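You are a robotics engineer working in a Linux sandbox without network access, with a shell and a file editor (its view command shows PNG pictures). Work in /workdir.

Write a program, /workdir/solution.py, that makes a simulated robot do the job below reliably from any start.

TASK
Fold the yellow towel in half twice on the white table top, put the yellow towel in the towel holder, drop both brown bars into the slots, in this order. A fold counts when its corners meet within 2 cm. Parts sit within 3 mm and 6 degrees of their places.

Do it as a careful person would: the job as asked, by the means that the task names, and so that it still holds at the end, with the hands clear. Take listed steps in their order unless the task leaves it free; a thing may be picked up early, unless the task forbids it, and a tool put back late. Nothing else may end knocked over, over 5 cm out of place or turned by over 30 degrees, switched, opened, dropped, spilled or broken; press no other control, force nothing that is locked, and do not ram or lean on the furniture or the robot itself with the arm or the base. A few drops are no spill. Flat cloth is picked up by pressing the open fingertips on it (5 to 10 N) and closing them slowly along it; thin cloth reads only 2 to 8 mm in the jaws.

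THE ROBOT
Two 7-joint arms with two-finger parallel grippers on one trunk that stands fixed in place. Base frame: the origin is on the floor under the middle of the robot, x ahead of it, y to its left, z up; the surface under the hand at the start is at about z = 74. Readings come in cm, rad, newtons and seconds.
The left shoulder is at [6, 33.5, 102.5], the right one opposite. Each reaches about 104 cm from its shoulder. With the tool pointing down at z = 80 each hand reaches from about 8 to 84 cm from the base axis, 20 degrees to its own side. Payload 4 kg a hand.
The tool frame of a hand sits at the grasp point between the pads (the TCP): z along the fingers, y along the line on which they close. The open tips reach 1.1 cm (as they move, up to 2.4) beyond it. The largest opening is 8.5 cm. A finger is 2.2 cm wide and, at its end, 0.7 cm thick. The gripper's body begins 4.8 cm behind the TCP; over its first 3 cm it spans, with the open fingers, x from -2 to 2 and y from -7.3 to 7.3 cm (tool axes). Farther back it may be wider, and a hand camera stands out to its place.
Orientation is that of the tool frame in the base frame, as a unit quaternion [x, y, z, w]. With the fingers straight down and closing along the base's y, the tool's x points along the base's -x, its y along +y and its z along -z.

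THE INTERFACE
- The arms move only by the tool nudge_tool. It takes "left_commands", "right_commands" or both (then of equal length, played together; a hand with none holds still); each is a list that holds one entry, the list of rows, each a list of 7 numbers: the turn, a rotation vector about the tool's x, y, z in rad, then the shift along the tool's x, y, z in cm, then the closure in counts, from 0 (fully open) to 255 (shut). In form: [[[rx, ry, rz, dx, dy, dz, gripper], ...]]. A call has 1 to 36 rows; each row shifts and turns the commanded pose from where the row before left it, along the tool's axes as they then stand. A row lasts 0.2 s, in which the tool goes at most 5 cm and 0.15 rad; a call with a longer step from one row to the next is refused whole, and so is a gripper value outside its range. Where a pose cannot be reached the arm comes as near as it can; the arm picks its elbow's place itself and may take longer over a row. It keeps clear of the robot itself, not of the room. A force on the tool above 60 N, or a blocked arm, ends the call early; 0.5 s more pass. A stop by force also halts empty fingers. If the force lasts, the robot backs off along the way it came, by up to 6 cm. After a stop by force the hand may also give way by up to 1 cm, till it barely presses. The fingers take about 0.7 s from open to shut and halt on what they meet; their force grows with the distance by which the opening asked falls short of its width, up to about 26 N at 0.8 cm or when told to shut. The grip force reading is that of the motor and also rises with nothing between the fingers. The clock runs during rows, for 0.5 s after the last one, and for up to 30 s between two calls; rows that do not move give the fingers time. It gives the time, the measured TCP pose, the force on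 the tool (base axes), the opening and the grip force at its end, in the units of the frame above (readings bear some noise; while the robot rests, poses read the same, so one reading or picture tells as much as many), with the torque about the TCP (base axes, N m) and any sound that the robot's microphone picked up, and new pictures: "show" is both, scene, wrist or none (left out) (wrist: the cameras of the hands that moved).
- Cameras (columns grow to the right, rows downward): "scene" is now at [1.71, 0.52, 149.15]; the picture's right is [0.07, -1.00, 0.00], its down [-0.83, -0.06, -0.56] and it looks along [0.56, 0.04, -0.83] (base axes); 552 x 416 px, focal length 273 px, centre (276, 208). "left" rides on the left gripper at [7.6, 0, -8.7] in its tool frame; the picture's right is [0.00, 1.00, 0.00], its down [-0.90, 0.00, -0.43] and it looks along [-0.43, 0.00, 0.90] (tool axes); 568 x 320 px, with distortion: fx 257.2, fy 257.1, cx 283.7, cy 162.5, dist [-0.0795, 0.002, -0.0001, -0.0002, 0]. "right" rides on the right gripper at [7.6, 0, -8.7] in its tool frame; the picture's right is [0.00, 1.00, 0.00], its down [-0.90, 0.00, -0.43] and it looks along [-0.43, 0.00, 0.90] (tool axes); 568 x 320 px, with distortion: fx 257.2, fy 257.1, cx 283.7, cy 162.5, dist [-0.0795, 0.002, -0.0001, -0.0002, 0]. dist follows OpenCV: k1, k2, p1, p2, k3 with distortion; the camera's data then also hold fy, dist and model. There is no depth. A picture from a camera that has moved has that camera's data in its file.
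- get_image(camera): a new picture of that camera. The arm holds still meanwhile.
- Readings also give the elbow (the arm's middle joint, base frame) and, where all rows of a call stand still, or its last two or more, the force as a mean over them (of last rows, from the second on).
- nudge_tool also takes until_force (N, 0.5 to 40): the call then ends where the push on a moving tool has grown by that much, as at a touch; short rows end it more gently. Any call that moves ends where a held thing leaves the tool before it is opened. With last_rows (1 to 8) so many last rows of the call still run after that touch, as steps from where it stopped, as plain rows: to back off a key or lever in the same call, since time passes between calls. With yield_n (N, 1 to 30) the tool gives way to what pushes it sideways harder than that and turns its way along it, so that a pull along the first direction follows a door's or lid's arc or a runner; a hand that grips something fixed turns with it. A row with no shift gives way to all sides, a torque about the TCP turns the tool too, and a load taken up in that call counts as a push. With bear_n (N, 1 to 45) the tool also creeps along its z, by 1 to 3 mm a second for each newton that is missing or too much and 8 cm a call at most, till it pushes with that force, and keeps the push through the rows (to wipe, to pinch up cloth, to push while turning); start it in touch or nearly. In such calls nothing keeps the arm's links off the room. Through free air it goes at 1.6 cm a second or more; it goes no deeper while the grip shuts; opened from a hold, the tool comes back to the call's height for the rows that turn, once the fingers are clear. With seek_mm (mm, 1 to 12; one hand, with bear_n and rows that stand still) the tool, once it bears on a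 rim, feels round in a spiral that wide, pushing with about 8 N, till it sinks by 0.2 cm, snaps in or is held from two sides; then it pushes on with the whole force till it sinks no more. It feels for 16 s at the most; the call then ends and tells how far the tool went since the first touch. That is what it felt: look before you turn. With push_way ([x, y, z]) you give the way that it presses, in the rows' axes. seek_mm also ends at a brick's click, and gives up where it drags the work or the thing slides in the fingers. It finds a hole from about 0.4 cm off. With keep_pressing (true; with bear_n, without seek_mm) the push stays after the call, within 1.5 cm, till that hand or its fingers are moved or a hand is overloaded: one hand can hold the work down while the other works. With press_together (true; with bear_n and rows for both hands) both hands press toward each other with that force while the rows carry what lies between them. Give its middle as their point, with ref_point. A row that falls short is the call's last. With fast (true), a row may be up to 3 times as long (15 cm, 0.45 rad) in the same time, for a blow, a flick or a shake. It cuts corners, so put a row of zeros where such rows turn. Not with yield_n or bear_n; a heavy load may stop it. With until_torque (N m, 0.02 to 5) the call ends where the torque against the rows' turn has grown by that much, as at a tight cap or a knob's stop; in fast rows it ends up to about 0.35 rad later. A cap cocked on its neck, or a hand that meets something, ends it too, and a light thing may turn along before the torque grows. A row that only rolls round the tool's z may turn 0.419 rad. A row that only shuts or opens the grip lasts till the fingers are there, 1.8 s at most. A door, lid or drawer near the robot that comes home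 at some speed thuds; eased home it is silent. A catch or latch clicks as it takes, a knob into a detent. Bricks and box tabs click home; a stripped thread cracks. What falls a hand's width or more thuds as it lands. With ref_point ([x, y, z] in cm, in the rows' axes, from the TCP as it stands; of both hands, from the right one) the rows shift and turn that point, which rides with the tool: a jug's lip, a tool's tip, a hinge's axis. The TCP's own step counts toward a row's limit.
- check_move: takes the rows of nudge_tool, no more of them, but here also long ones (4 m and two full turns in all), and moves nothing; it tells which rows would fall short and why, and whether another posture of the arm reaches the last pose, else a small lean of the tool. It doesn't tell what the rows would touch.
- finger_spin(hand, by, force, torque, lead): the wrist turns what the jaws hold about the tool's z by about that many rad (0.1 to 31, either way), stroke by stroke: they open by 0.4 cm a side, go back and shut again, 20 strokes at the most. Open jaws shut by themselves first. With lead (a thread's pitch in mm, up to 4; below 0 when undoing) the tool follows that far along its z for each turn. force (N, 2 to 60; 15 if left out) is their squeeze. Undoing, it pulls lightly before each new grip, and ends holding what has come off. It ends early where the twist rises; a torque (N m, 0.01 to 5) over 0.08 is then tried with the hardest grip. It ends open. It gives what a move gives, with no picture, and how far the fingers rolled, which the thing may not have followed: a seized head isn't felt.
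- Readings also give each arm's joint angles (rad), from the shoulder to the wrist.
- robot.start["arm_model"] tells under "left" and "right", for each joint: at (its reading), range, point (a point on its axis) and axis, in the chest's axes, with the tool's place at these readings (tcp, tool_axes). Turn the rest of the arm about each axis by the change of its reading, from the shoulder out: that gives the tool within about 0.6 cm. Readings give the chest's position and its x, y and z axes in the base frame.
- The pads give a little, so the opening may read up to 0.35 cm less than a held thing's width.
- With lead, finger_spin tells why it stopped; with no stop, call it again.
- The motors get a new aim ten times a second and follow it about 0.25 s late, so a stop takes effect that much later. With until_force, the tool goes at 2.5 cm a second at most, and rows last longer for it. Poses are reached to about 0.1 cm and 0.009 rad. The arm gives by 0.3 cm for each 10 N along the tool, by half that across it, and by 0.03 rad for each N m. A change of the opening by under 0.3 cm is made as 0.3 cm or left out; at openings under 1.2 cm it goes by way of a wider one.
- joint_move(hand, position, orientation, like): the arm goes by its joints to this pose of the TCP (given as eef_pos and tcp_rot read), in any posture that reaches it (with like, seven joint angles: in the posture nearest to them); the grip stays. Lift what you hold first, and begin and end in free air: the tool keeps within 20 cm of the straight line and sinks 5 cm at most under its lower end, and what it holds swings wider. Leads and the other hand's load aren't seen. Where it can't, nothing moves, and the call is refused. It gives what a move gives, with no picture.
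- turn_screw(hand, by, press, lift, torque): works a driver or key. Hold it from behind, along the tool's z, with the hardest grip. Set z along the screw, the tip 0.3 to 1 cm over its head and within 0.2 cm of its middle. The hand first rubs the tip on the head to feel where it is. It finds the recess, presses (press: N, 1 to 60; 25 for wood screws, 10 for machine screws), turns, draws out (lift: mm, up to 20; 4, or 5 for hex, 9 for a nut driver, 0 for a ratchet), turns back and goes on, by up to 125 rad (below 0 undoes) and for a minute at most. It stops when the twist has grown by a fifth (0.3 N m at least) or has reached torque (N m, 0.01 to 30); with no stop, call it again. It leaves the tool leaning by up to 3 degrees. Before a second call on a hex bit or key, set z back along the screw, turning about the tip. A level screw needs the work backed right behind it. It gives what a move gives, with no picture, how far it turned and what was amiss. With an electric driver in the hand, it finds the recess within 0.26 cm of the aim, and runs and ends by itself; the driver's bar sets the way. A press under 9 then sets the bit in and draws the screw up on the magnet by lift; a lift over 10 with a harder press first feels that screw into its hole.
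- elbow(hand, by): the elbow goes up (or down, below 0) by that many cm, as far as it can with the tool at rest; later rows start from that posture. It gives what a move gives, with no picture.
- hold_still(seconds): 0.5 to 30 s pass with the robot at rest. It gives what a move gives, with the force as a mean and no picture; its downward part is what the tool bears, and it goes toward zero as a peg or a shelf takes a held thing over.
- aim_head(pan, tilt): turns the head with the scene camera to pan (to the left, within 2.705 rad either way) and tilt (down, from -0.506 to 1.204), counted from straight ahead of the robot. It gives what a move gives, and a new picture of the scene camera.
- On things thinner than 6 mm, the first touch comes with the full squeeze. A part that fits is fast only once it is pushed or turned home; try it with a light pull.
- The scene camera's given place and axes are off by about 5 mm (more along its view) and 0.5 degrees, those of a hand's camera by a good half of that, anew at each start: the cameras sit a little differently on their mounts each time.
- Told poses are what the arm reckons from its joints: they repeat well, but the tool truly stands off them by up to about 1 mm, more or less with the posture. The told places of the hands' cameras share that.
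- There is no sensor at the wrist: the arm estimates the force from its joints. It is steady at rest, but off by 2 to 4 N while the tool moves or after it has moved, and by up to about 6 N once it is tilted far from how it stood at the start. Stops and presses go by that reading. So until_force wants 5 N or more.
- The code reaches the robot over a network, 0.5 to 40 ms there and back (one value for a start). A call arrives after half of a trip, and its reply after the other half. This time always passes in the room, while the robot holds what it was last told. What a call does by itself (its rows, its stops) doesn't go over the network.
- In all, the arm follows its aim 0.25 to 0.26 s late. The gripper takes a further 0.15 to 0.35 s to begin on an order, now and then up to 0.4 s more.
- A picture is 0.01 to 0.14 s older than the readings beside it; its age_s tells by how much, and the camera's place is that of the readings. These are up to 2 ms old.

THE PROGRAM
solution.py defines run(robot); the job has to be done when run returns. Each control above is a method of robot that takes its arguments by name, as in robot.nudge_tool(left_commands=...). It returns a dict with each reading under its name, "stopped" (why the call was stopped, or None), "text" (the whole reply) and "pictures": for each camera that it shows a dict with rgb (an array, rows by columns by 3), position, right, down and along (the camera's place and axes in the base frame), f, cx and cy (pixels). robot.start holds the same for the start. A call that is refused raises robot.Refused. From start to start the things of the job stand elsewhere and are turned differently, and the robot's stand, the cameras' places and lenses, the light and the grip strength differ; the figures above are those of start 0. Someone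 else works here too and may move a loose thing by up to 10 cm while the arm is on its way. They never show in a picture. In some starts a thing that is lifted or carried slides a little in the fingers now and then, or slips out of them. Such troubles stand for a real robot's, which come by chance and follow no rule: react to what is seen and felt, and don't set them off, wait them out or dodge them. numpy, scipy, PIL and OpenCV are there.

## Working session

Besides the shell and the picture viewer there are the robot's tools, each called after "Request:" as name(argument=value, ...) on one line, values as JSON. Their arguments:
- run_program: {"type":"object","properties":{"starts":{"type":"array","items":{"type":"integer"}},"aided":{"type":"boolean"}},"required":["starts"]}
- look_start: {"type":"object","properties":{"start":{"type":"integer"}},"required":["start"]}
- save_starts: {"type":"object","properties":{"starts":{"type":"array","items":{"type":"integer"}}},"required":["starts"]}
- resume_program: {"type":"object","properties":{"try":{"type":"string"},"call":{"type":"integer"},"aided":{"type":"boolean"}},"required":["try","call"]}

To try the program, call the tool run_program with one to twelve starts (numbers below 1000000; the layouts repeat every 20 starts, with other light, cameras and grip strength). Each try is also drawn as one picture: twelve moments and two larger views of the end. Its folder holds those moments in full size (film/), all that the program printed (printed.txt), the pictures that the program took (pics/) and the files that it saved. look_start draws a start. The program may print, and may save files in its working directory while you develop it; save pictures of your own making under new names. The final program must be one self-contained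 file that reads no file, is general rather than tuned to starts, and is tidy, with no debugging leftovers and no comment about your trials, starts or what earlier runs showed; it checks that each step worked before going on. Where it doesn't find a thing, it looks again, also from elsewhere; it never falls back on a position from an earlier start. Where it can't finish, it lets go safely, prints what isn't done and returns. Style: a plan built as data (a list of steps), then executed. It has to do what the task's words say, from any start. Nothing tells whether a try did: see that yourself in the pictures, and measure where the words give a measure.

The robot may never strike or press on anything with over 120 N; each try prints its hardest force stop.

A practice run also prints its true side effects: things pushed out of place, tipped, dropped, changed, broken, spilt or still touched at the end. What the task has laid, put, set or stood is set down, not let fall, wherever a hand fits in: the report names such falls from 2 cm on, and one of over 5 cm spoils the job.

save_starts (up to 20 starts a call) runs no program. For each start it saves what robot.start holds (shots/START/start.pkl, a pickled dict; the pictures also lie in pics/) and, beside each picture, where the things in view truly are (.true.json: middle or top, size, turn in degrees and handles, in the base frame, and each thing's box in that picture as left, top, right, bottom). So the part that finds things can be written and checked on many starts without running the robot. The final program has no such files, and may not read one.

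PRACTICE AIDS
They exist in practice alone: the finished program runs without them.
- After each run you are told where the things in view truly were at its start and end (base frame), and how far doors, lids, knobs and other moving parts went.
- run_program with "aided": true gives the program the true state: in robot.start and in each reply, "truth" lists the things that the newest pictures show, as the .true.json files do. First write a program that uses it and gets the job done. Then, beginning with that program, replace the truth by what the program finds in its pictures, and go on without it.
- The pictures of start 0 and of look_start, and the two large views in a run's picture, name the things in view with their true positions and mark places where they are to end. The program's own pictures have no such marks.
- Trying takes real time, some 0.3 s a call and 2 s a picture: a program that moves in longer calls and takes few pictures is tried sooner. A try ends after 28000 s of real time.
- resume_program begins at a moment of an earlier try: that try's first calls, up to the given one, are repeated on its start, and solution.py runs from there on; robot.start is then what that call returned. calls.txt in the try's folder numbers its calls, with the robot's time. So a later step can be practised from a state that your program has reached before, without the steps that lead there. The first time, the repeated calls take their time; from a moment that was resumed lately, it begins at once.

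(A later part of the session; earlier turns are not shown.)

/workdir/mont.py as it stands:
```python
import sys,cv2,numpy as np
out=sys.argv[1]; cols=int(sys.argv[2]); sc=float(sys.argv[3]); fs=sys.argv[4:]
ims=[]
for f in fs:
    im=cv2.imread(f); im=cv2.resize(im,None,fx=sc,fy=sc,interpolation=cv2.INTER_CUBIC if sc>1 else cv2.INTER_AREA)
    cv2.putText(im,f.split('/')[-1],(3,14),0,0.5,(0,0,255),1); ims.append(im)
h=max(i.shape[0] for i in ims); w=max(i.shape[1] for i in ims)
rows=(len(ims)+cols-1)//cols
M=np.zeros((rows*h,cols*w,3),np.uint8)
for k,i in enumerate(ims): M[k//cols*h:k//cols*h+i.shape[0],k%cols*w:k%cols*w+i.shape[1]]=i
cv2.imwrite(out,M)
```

```bash
cd /workdir; P=runs/004_start11/pics; Q=runs/004_start12/pics; python3 mont.py v/a.png 3 1.0 $P/001_left.png $P/002_left.png $P/003_left.png $P/004_left.png $P/005_left.png $P/006_left.png $P/007_left.png $P/007_right.png $Q/006_right.png  runs/004_start6/pics/007_right.png $P/007_scene.png $Q/005_scene.png
```

```text
[ WARN:0@0.005] global loadsave.cpp:275 findDecoder imread_('runs/004_start11/pics/001_left.png'): can't open/read file: check file path/integrity
Traceback (most recent call last):
  File "/workdir/mont.py", line 5, in <module>
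    im=cv2.imread(f); im=cv2.resize(im,None,fx=sc,fy=sc,interpolation=cv2.INTER_CUBIC if sc>1 else cv2.INTER_AREA)
                         ~~~~~~~~~~^^^^^^^^^^^^^^^^^^^^^^^^^^^^^^^^^^^^^^^^^^^^^^^^^^^^^^^^^^^^^^^^^^^^^^^^^^^^^^^
cv2.error: OpenCV(4.12.0) /io/opencv/modules/imgproc/src/resize.cpp:4208: error: (-215:Assertion failed) !ssize.empty() in function 'resize'
```

View /workdir/v/a.png

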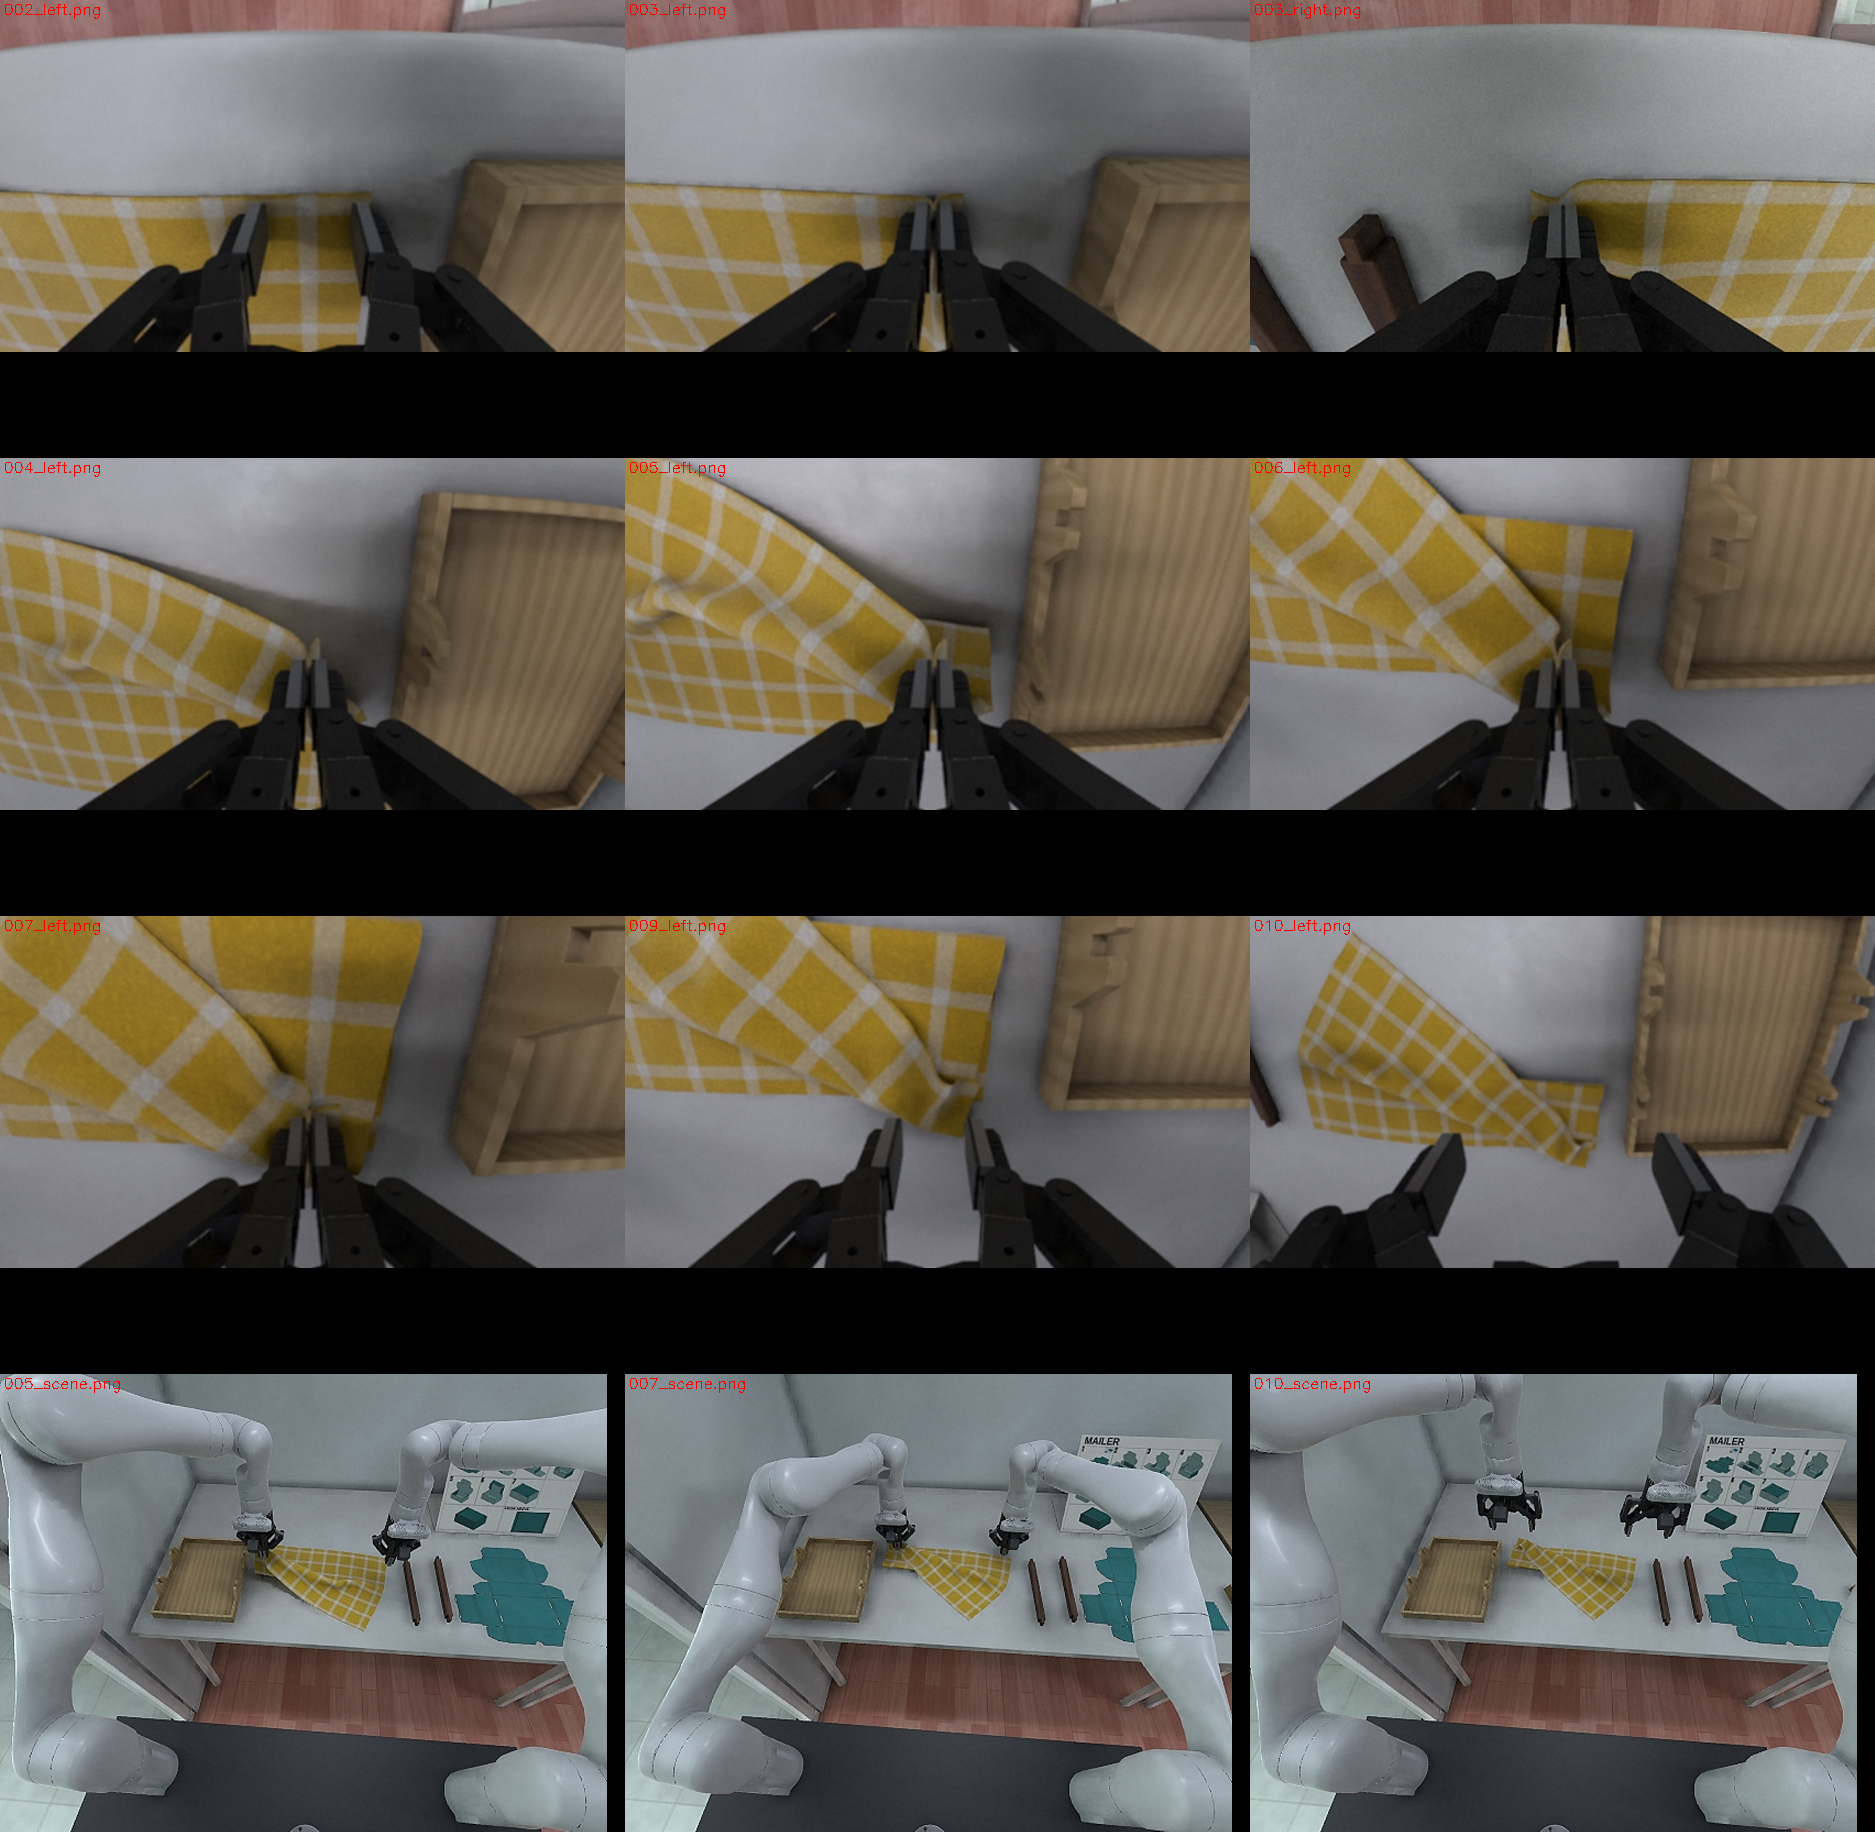

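```bash
cd /workdir; rm v/a.png; P=runs/004_start11/pics; Q=runs/004_start12/pics; ls $P/*left.png $Q/*right.png | xargs -n1 basename | tr '\n' ' '; L=($(ls $P/*left.png)); R=($(ls $Q/*right.png)); python3 mont.py v/a.png 3 0.9 ${L[1]} ${L[2]} ${L[3]} ${L[4]} ${L[5]} ${L[6]} ${L[7]} ${R[6]} $(ls runs/004_start6/pics/*right.png | tail -1)
```

```text
000_left.png 005_left.png 006_left.png 007_left.png 008_left.png 009_left.png 010_left.png 011_left.png 000_right.png 005_right.png 006_right.png 007_right.png 008_right.png 009_right.png 010_right.png 011_right.png 
```

View /workdir/v/a.png

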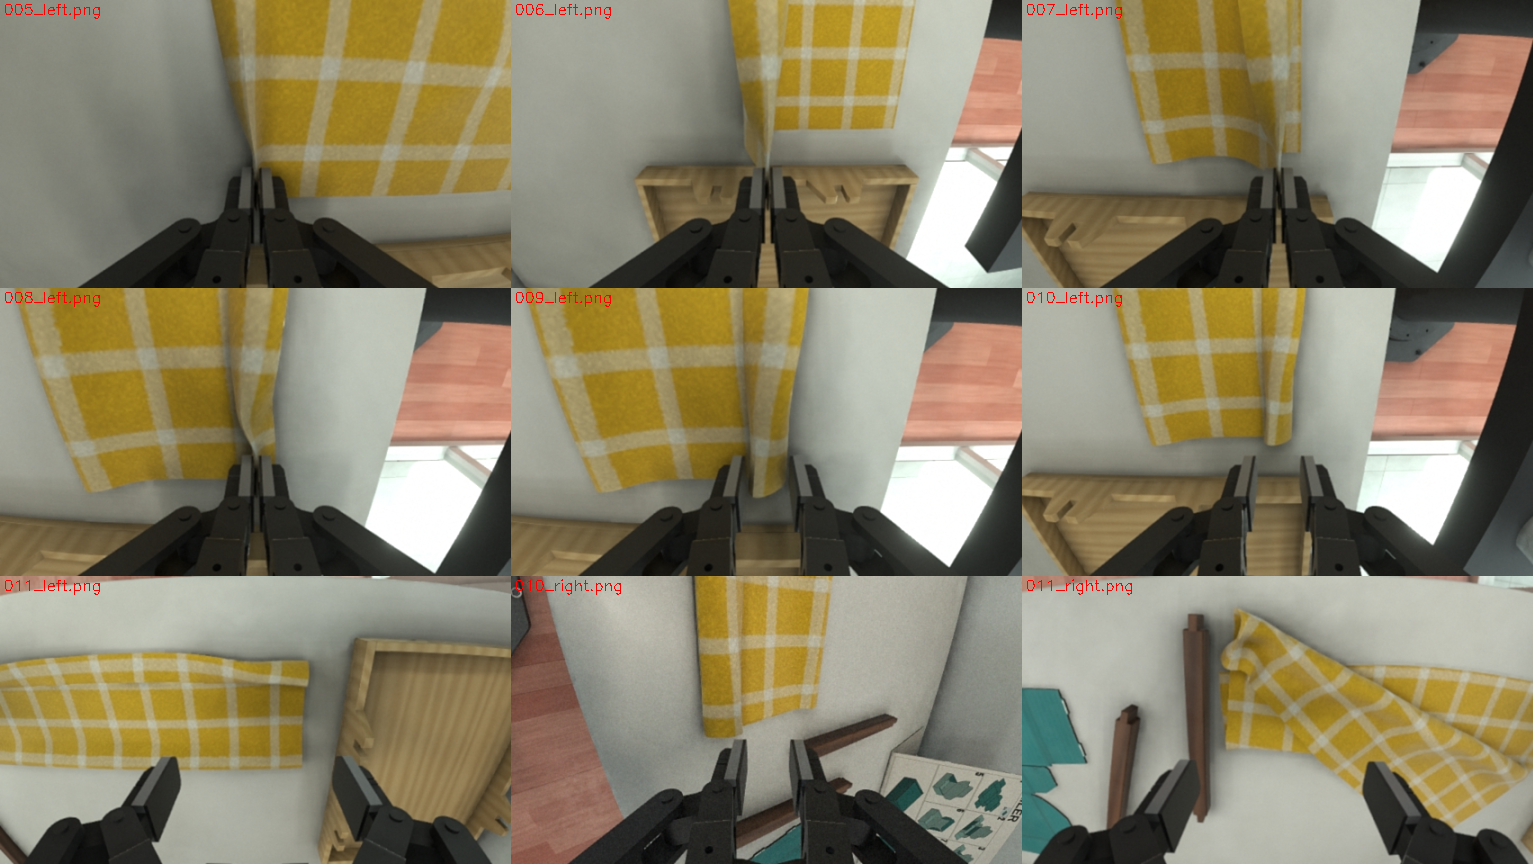

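```bash
cd /workdir; cat > lib0.py <<'EOF'
import numpy as np, cv2, pickle
from scipy.spatial.transform import Rotation as Rot, Slerp
DOWN = np.array([[-1.,0,0],[0,1,0],[0,0,-1]])
Z=np.array([0,0,1.])
LOG=open('log.txt','w')
def log(*a): print(*a,file=LOG,flush=True)
def Rz(a): return Rot.from_rotvec([0,0,a]).as_matrix()
def Rv(v): return Rot.from_rotvec(v).as_matrix()
def U(v): v=np.array(v,float); return v/np.linalg.norm(v)
def G(gap): return float(np.clip(255*(1-gap/8.5),0,255))
def tcp(tip,R): return tip-R[:,2]*2.4
def up(p,z): return np.array([p[0],p[1],z],float)
def towel(r):
    for t in r.get('truth',[]):
        if t['name']=='yellow towel': return t
def thing(r,n): return [t for t in r.get('truth',[]) if t['name']==n and 'centre' in t]
class Bot:
    def __init__(s, robot):
        s.r=robot; s.last=robot.start
    def pose(s,h):
        return np.array(s.last[h+'_eef_pos'],float), Rot.from_quat(s.last[h+'_tcp_rot']).as_matrix()
    def rows(s,h,wps):
        p,R=s.pose(h); out=[]
        for (q,Q,g) in wps:
            out.append(list(Rot.from_matrix(R.T@Q).as_rotvec())+list(R.T@(q-p))+[g])
            p,R=q,Q
        return [[float(x) for x in r] for r in out]
    def line(s,h,q,Q,n,g):
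        p,R=s.pose(h); rv=Rot.from_matrix(R.T@Q).as_rotvec()
        return [(p+(q-p)*t, R@Rv(rv*t), g) for t in np.linspace(0,1,n+1)[1:]]
    def move(s,step=4.0,**kw):
        T={h:kw.pop(h) for h in('left','right') if h in kw}
        n=1
        for h,(q,Q,g) in T.items():
            p,R=s.pose(h)
            n=max(n,int(np.ceil(np.linalg.norm(np.array(q)-p)/step)),int(np.ceil(Rot.from_matrix(R.T@Q).magnitude()/0.14)))
        return s.path({h:s.line(h,np.array(q,float),Q,n,g) for h,(q,Q,g) in T.items()},**kw)
    def path(s,W,**kw):
        n=len(next(iter(W.values())))
        for i in range(0,n,36):
            a={h+'_commands':[s.rows(h,w[i:i+36])] for h,w in W.items()}
            s.last=s.r.nudge_tool(**a,**kw)
            for l in s.last['text'].split('\n'):
                if 'out of reach' in l: log('    ',l)
            if s.last['stopped']: log('    stopped',s.last['stopped'],s.last['left_joint angles'],s.last['right_joint angles']); break
        return s.last
def hold(b,gs,**kw):
    a={h+'_commands':[[[0,0,0,0,0,0,float(x)] for x in g]] for h,g in gs.items()}
    b.last=b.r.nudge_tool(**a,**kw); return b.last
def rep(b,tag,hs=('left','right')):
    r=b.last; t=towel(r)
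    log(tag,'t',r['t'],*[f"{h[0]}:{r[h+'_eef_pos']} Fz{r[h+'_force'][2]} gap{r[h+'_finger_gap']} gf{r[h+'_grasp_force']} el{np.round(r[h+'_elbow']).astype(int)}" for h in hs])
    if t and r.get('pictures'): log('    own',t['own_corners'],'top',t['top_z'],'open',t['lies_open'])
    if r['stopped']: log('    STOP',r['stopped'][:70])
def pinch(b,T,gap,force=7):
    b.move(**{h:(up(p,81),R,G(gap)) for h,(p,R) in T.items()})
    b.move(**{h:(up(p,76.9),R,G(gap)) for h,(p,R) in T.items()},step=2)
    hold(b,{h:[G(gap)]*10 for h in T},bear_n=force); rep(b,'bear',T)
    hold(b,{h:list(np.linspace(G(gap),G(1.0),9)[1:])+[255]*2 for h in T},bear_n=force,show='both'); rep(b,'closed',T)
EOF
cat lib0.py > solution.py; cat >> solution.py <<'EOF'
V={(50,-1.5):dict(gap=4,tilt=0,drag=1.3,gap2=4),
   (50,3.5):dict(gap=4,tilt=20,drag=1.3,gap2=5.5),
   (55,-1.5):dict(gap=3,tilt=0,drag=1.1,gap2=3),
   (55,3.5):dict(gap=5,tilt=20,drag=1.1,gap2=7),}
def lay(b,hs,d,L,drag,tilt,z_end):
    P={h:b.pose(h) for h in hs}; W={h:[] for h in hs}
    ax=np.cross(Z,d)
    for t in np.linspace(0,1,21)[1:]:
        for h in hs:
            p,R0=P[h]; tip0=p+R0[:,2]*2.4
            tip=tip0+d*(tip0[2]-z_end)*drag*t; tip[2]=tip0[2]+(z_end-tip0[2])*t
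            R=Rv(ax*np.radians(tilt)*t)@R0
            W[h].append((tcp(tip,R),R,255))
    b.path(W,show='both'); rep(b,'laid',hs)
    hold(b,{h:[G(2),G(4)] for h in hs})
    b.move(**{h:(b.pose(h)[0]+Z*6,b.pose(h)[1],G(4)) for h in hs},step=1.5,show='both'); rep(b,'up',hs)
def run(robot):
    b=Bot(robot)
    t=towel(robot.start); v=V[tuple(t['centre'][:2])]; log(v)
    c=np.array(t['own_corners']); gap=v['gap']
    sg={'left':1,'right':-1}
    R0={h:Rz(sg[h]*np.pi/2)@DOWN for h in sg}
    P={'left':(c[0]+c[1])/2+[0,-1.3,0],'right':(c[2]+c[3])/2+[0,1.3,0]}
    pinch(b,{h:(P[h],R0[h]) for h in sg},gap)
    b.move(**{h:(up(P[h],92.5),R0[h],255) for h in sg},step=1.5,show='both'); rep(b,'lift')
    b.move(**{h:(up(P[h]-[9,0,0],92.5),R0[h],255) for h in sg},step=1.0)
    lay(b,sg,np.array([1.,0,0]),14.65,v['drag'],v['tilt'],75.0)
    b.move(**{h:(up(P[h]+[0,0,0],92),DOWN,0) for h in sg},show='both'); rep(b,'look')
    t=towel(b.last); c=np.array(t['own_corners'])
    m=c.mean(0)+[7.0,0,0]
    b.move(right=([45,-30,98],DOWN,0))
    pinch(b,{'left':(m,DOWN)},v['gap2'])
    b.move(left=(up(m,99),DOWN,255),step=1.5,show='both'); rep(b,'lift2')
    b.move(left=(up(m-[7,0,0],99),R0['left'],255),step=1.0,show='both'); rep(b,'turn2')
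    lay(b,['left'],np.array([1.,0,0]),20.75,v['drag'],v['tilt'],75.3)
    b.move(left=(up(m+[8,0,0],94),DOWN,0),show='both'); rep(b,'look')
EOF
```

```text
(no output)
```

Request:
run_program(starts=[6,5,11,12], aided=true)

```text
start 6: the program ran to its end; ended at 62 s after 21 calls; force stops 0; side effects: none; picture: runs/005_start6/film.png
truly, at the start (base frame, cm): yellow towel middle [50.0, -1.5, 74.1], its own corners [[64.6, 19.3, 74.1], [35.4, 19.3, 74.1], [35.4, -22.1, 74.1], [64.7, -22.4, 74.1]], 99% lying open; white table top top [63.5, -21.5, 74.0], turned 90.0 degrees; towel holder top [49.0, 35.5, 74.8], turned 90.0 degrees; holder bar middle [43.8, -25.8, 75.0], turned 174.0 degrees; holder bar middle [51.7, -37.3, 75.0], turned 157.0 degrees; towel holder middle [49.0, 35.5, 77.0], turned -90.0 degrees; teal mailer left inner wall middle [43.5, -43.8, 74.1], turned to 0.0 degrees (shut 90.0, open 0.0); teal mailer left wall top middle [43.5, -46.7, 74.1], turned to 0.0 degrees (shut 90.0, open 0.0); teal mailer left outer wall middle [43.5, -49.7, 74.1], turned to -0.0 degrees (shut 90.0, open 0.0); teal mailer left back ear middle [51.4, -50.4, 74.1], turned to 0.0 degrees (shut 90.0, open 0.0); teal mailer left lid wing middle [59.6, -51.6, 74.1], turned to 0.0 degrees (shut 90.0, open 0.0); teal mailer left front ear middle [35.6, -50.4, 74.1], turned to -0.0 degrees (shut 90.0, open 0.0)
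truly, at the end (base frame, cm): yellow towel middle [63.2, -0.7, 74.5], its own corners [[50.8, -5.8, 74.1], [51.6, -7.0, 74.1], [55.3, -7.6, 74.1], [53.4, -6.1, 74.1]], 27% lying open; white table top top [63.5, -21.5, 74.0], turned 90.0 degrees; towel holder top [49.0, 35.5, 74.8], turned 90.0 degrees; holder bar middle [43.8, -25.8, 75.0], turned 174.0 degrees; holder bar middle [51.7, -37.3, 75.0], turned 157.0 degrees; teal mailer left inner wall middle [43.5, -43.8, 74.1], turned to 0.0 degrees (shut 90.0, open 0.0); teal mailer left wall top middle [43.5, -46.7, 74.1], turned to 0.0 degrees (shut 90.0, open 0.0); teal mailer left outer wall middle [43.5, -49.7, 74.1], turned to -0.0 degrees (shut 90.0, open 0.0); teal mailer left back ear middle [51.4, -50.4, 74.1], turned to 0.0 degrees (shut 90.0, open 0.0); teal mailer left front ear middle [35.6, -50.4, 74.1], turned to -0.0 degrees (shut 90.0, open 0.0); teal mailer left lid wing middle [59.6, -51.6, 74.1], turned to 0.0 degrees (shut 90.0, open 0.0); teal mailer middle [43.5, -61.0, 74.1], turned -90.0 degrees; teal mailer back wall middle [51.6, -61.0, 74.1], turned to -0.0 degrees (shut 90.0, open 0.0); teal mailer front wall middle [35.5, -61.0, 74.1], turned to 0.0 degrees (shut 90.0, open 0.0); teal mailer lid middle [59.5, -61.0, 74.1], turned to -0.0 degrees (shut 90.0, open 0.0); towel holder middle [49.0, 35.5, 77.0], turned -90.0 degrees
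truly, parts that move: teal mailer left inner wall turns from 90 (shut) to 0 (open) degrees: 0 at the start, 0 to 0 on the way, 0 at the end; teal mailer left wall top turns from 90 (shut) to 0 (open) degrees: 0 at the start, 0 to 0 on the way, 0 at the end; teal mailer left outer wall turns from 90 (shut) to 0 (open) degrees: -0 at the start, -0 to -0 on the way, -0 at the end; teal mailer left back ear turns from 90 (shut) to 0 (open) degrees: 0 at the start, 0 to 0 on the way, 0 at the end; teal mailer left lid wing turns from 90 (shut) to 0 (open) degrees: 0 at the start, 0 to 0 on the way, 0 at the end; teal mailer left front ear turns from 90 (shut) to 0 (open) degrees: -0 at the start, -0 to -0 on the way, -0 at the end; teal mailer back wall turns from 90 (shut) to 0 (open) degrees: -0 at the start, -0 to -0 on the way, -0 at the end; teal mailer lid turns from 90 (shut) to 0 (open) degrees: -0 at the start, -0 to -0 on the way, -0 at the end

start 5: the program ran to its end; ended at 66 s after 21 calls; force stops 0; side effects: none; picture: runs/005_start5/film.png
truly, at the start (base frame, cm): yellow towel middle [50.0, 3.5, 74.1], its own corners [[64.7, 24.3, 74.1], [35.4, 24.3, 74.1], [35.3, -17.1, 74.1], [64.6, -17.4, 74.1]], 99% lying open; white table top top [63.5, -16.5, 74.0], turned 90.0 degrees; towel holder top [49.0, 40.5, 74.8], turned 90.0 degrees; holder bar middle [42.3, -20.3, 75.0], turned -175.0 degrees; holder bar middle [54.1, -27.4, 75.0], turned -167.0 degrees; towel holder middle [49.0, 40.5, 77.0], turned -90.0 degrees
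truly, at the end (base frame, cm): yellow towel middle [62.8, 3.2, 74.9], its own corners [[52.1, -4.6, 74.1], [52.0, -4.6, 74.3], [57.1, -5.0, 74.6], [52.0, -0.3, 74.1]], 26% lying open; white table top top [63.5, -16.5, 74.0], turned 90.0 degrees; towel holder top [49.0, 40.5, 74.8], turned 90.0 degrees; holder bar middle [42.3, -20.3, 75.0], turned -175.0 degrees; holder bar middle [54.1, -27.4, 75.0], turned -167.0 degrees; teal mailer left inner wall middle [43.5, -38.8, 74.1], turned to 0.0 degrees (shut 90.0, open 0.0); teal mailer left wall top middle [43.5, -41.8, 74.1], turned to 0.0 degrees (shut 90.0, open 0.0); teal mailer left outer wall middle [43.5, -44.7, 74.1], turned to -0.0 degrees (shut 90.0, open 0.0); teal mailer left back ear middle [51.4, -45.4, 74.1], turned to 0.0 degrees (shut 90.0, open 0.0); teal mailer left front ear middle [35.6, -45.4, 74.1], turned to -0.0 degrees (shut 90.0, open 0.0); teal mailer left lid wing middle [59.6, -46.6, 74.1], turned to 0.0 degrees (shut 90.0, open 0.0); teal mailer middle [43.5, -56.0, 74.1], turned -90.0 degrees; teal mailer back wall middle [51.6, -56.0, 74.1], turned to -0.0 degrees (shut 90.0, open 0.0); teal mailer front wall middle [35.5, -56.0, 74.1], turned to 0.0 degrees (shut 90.0, open 0.0); teal mailer lid middle [59.4, -56.0, 74.1], turned to -0.0 degrees (shut 90.0, open 0.0); teal mailer tuck flap middle [67.0, -56.0, 74.1], turned to -0.0 degrees (shut 90.0, open 0.0)
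truly, parts that move: teal mailer left inner wall turns from 90 (shut) to 0 (open) degrees: 0 at the start, 0 to 0 on the way, 0 at the end; teal mailer left wall top turns from 90 (shut) to 0 (open) degrees: 0 at the start, 0 to 0 on the way, 0 at the end; teal mailer left back ear turns from 90 (shut) to 0 (open) degrees: 0 at the start, 0 to 0 on the way, 0 at the end; teal mailer left outer wall turns from 90 (shut) to 0 (open) degrees: -0 at the start, -0 to -0 on the way, -0 at the end; teal mailer left lid wing turns from 90 (shut) to 0 (open) degrees: 0 at the start, 0 to 0 on the way, 0 at the end; teal mailer left front ear turns from 90 (shut) to 0 (open) degrees: -0 at the start, -0 to -0 on the way, -0 at the end; teal mailer back wall turns from 90 (shut) to 0 (open) degrees: -0 at the start, -0 to -0 on the way, -0 at the end; teal mailer lid turns from 90 (shut) to 0 (open) degrees: -0 at the start, -0 to -0 on the way, -0 at the end

start 11: the program ran to its end; ended at 60 s after 21 calls; force stops 0; side effects: none; picture: runs/005_start11/film.png
truly, at the start (base frame, cm): yellow towel middle [55.0, -1.5, 74.1], its own corners [[69.6, 19.3, 74.1], [40.4, 19.3, 74.1], [40.4, -22.1, 74.1], [69.7, -22.4, 74.1]], 99% lying open; white table top top [68.5, -21.5, 74.0], turned 90.0 degrees; towel holder top [54.0, 35.5, 74.8], turned 90.0 degrees; holder bar middle [62.4, -27.2, 75.0], turned -172.0 degrees; holder bar middle [55.7, -37.3, 75.0], turned -10.0 degrees; teal mailer left inner wall middle [48.5, -43.8, 74.1], turned to 0.0 degrees (shut 90.0, open 0.0); teal mailer left wall top middle [48.5, -46.7, 74.1], turned to 0.0 degrees (shut 90.0, open 0.0); towel holder middle [54.0, 35.5, 77.0], turned -90.0 degrees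; teal mailer left outer wall middle [48.5, -49.7, 74.1], turned to -0.0 degrees (shut 90.0, open 0.0); teal mailer left front ear middle [40.6, -50.4, 74.1], turned to -0.0 degrees (shut 90.0, open 0.0); teal mailer left back ear middle [56.4, -50.4, 74.1], turned to 0.0 degrees (shut 90.0, open 0.0); teal mailer left lid wing middle [64.6, -51.6, 74.1], turned to 0.0 degrees (shut 90.0, open 0.0)
truly, at the end (base frame, cm): yellow towel middle [59.8, -1.5, 75.7], its own corners [[52.1, 6.6, 74.1], [51.9, -9.2, 74.1], [52.7, -7.4, 74.6], [55.0, -8.4, 74.1]], 23% lying open; white table top top [68.5, -21.5, 74.0], turned 90.0 degrees; towel holder top [54.0, 35.5, 74.8], turned 90.0 degrees; holder bar middle [62.4, -27.2, 75.0], turned -172.0 degrees; holder bar middle [55.7, -37.3, 75.0], turned -10.0 degrees; teal mailer left inner wall middle [48.5, -43.8, 74.1], turned to 0.0 degrees (shut 90.0, open 0.0); teal mailer left wall top middle [48.5, -46.7, 74.1], turned to 0.0 degrees (shut 90.0, open 0.0); teal mailer left outer wall middle [48.5, -49.7, 74.1], turned to -0.0 degrees (shut 90.0, open 0.0); teal mailer left front ear middle [40.6, -50.4, 74.1], turned to -0.0 degrees (shut 90.0, open 0.0); teal mailer left back ear middle [56.4, -50.4, 74.1], turned to 0.0 degrees (shut 90.0, open 0.0); teal mailer left lid wing middle [64.6, -51.6, 74.1], turned to 0.0 degrees (shut 90.0, open 0.0); teal mailer middle [48.5, -61.0, 74.1], turned -90.0 degrees; teal mailer front wall middle [40.5, -61.0, 74.1], turned to 0.0 degrees (shut 90.0, open 0.0); teal mailer back wall middle [56.6, -61.0, 74.1], turned to -0.0 degrees (shut 90.0, open 0.0); towel holder middle [54.0, 35.5, 77.0], turned -90.0 degrees; teal mailer lid middle [64.5, -61.0, 74.1], turned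 to -0.0 degrees (shut 90.0, open 0.0)
truly, parts that move: teal mailer left inner wall turns from 90 (shut) to 0 (open) degrees: 0 at the start, 0 to 0 on the way, 0 at the end; teal mailer left wall top turns from 90 (shut) to 0 (open) degrees: 0 at the start, 0 to 0 on the way, 0 at the end; teal mailer left outer wall turns from 90 (shut) to 0 (open) degrees: -0 at the start, -0 to -0 on the way, -0 at the end; teal mailer left front ear turns from 90 (shut) to 0 (open) degrees: -0 at the start, -0 to -0 on the way, -0 at the end; teal mailer left back ear turns from 90 (shut) to 0 (open) degrees: 0 at the start, 0 to 0 on the way, 0 at the end; teal mailer left lid wing turns from 90 (shut) to 0 (open) degrees: 0 at the start, 0 to 0 on the way, 0 at the end; teal mailer back wall turns from 90 (shut) to 0 (open) degrees: -0 at the start, -0 to -0 on the way, -0 at the end; teal mailer lid turns from 90 (shut) to 0 (open) degrees: -0 at the start, -0 to -0 on the way, -0 at the end

start 12: the program ran to its end; ended at 67 s after 21 calls; force stops 0; side effects: none; picture: runs/005_start12/film.png
truly, at the start (base frame, cm): yellow towel middle [55.0, 3.5, 74.1], its own corners [[69.7, 24.3, 74.1], [40.4, 24.3, 74.1], [40.3, -17.1, 74.1], [69.6, -17.4, 74.1]], 99% lying open; white table top top [68.5, -16.5, 74.0], turned 90.0 degrees; towel holder top [54.0, 40.5, 74.8], turned 90.0 degrees; holder bar middle [62.2, -23.7, 75.0], turned 174.0 degrees; holder bar middle [50.9, -30.8, 75.0], turned 169.0 degrees; towel holder middle [54.0, 40.5, 77.0], turned -90.0 degrees; teal mailer left inner wall middle [48.5, -38.8, 74.1], turned to 0.0 degrees (shut 90.0, open 0.0); teal mailer left wall top middle [48.5, -41.8, 74.1], turned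 to 0.0 degrees (shut 90.0, open 0.0); teal mailer left outer wall middle [48.5, -44.7, 74.1], turned to -0.0 degrees (shut 90.0, open 0.0); teal mailer left back ear middle [56.4, -45.4, 74.1], turned to 0.0 degrees (shut 90.0, open 0.0); teal mailer left front ear middle [40.6, -45.4, 74.1], turned to -0.0 degrees (shut 90.0, open 0.0); teal mailer left lid wing middle [64.6, -46.6, 74.1], turned to 0.0 degrees (shut 90.0, open 0.0)
truly, at the end (base frame, cm): yellow towel middle [62.3, 3.2, 74.9], its own corners [[54.3, -3.0, 74.1], [51.9, -3.2, 74.1], [55.7, -3.9, 74.1], [55.0, -3.3, 74.2]], 22% lying open; white table top top [68.5, -16.5, 74.0], turned 90.0 degrees; towel holder top [54.0, 40.5, 74.8], turned 90.0 degrees; holder bar middle [62.2, -23.7, 75.0], turned 174.0 degrees; holder bar middle [50.9, -30.8, 75.0], turned 169.0 degrees; teal mailer left inner wall middle [48.5, -38.8, 74.1], turned to 0.0 degrees (shut 90.0, open 0.0); teal mailer left wall top middle [48.5, -41.8, 74.1], turned to 0.0 degrees (shut 90.0, open 0.0); teal mailer left outer wall middle [48.5, -44.7, 74.1], turned to -0.0 degrees (shut 90.0, open 0.0); teal mailer left front ear middle [40.6, -45.4, 74.1], turned to -0.0 degrees (shut 90.0, open 0.0); teal mailer left back ear middle [56.4, -45.4, 74.1], turned to 0.0 degrees (shut 90.0, open 0.0); teal mailer left lid wing middle [64.6, -46.6, 74.1], turned to 0.0 degrees (shut 90.0, open 0.0); teal mailer middle [48.5, -56.0, 74.1], turned -90.0 degrees; teal mailer front wall middle [40.5, -56.0, 74.1], turned to 0.0 degrees (shut 90.0, open 0.0); teal mailer back wall middle [56.6, -56.0, 74.1], turned to -0.0 degrees (shut 90.0, open 0.0); teal mailer lid middle [64.4, -56.0, 74.1], turned to -0.0 degrees (shut 90.0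, open 0.0); towel holder middle [54.0, 40.5, 77.0], turned -90.0 degrees
truly, parts that move: teal mailer left inner wall turns from 90 (shut) to 0 (open) degrees: 0 at the start, 0 to 0 on the way, 0 at the end; teal mailer left wall top turns from 90 (shut) to 0 (open) degrees: 0 at the start, 0 to 0 on the way, 0 at the end; teal mailer left outer wall turns from 90 (shut) to 0 (open) degrees: -0 at the start, -0 to -0 on the way, -0 at the end; teal mailer left back ear turns from 90 (shut) to 0 (open) degrees: 0 at the start, 0 to 0 on the way, 0 at the end; teal mailer left front ear turns from 90 (shut) to 0 (open) degrees: -0 at the start, -0 to -0 on the way, -0 at the end; teal mailer left lid wing turns from 90 (shut) to 0 (open) degrees: 0 at the start, 0 to 0 on the way, 0 at the end; teal mailer back wall turns from 90 (shut) to 0 (open) degrees: -0 at the start, -0 to -0 on the way, -0 at the end; teal mailer lid turns from 90 (shut) to 0 (open) degrees: -0 at the start, -0 to -0 on the way, -0 at the end
```

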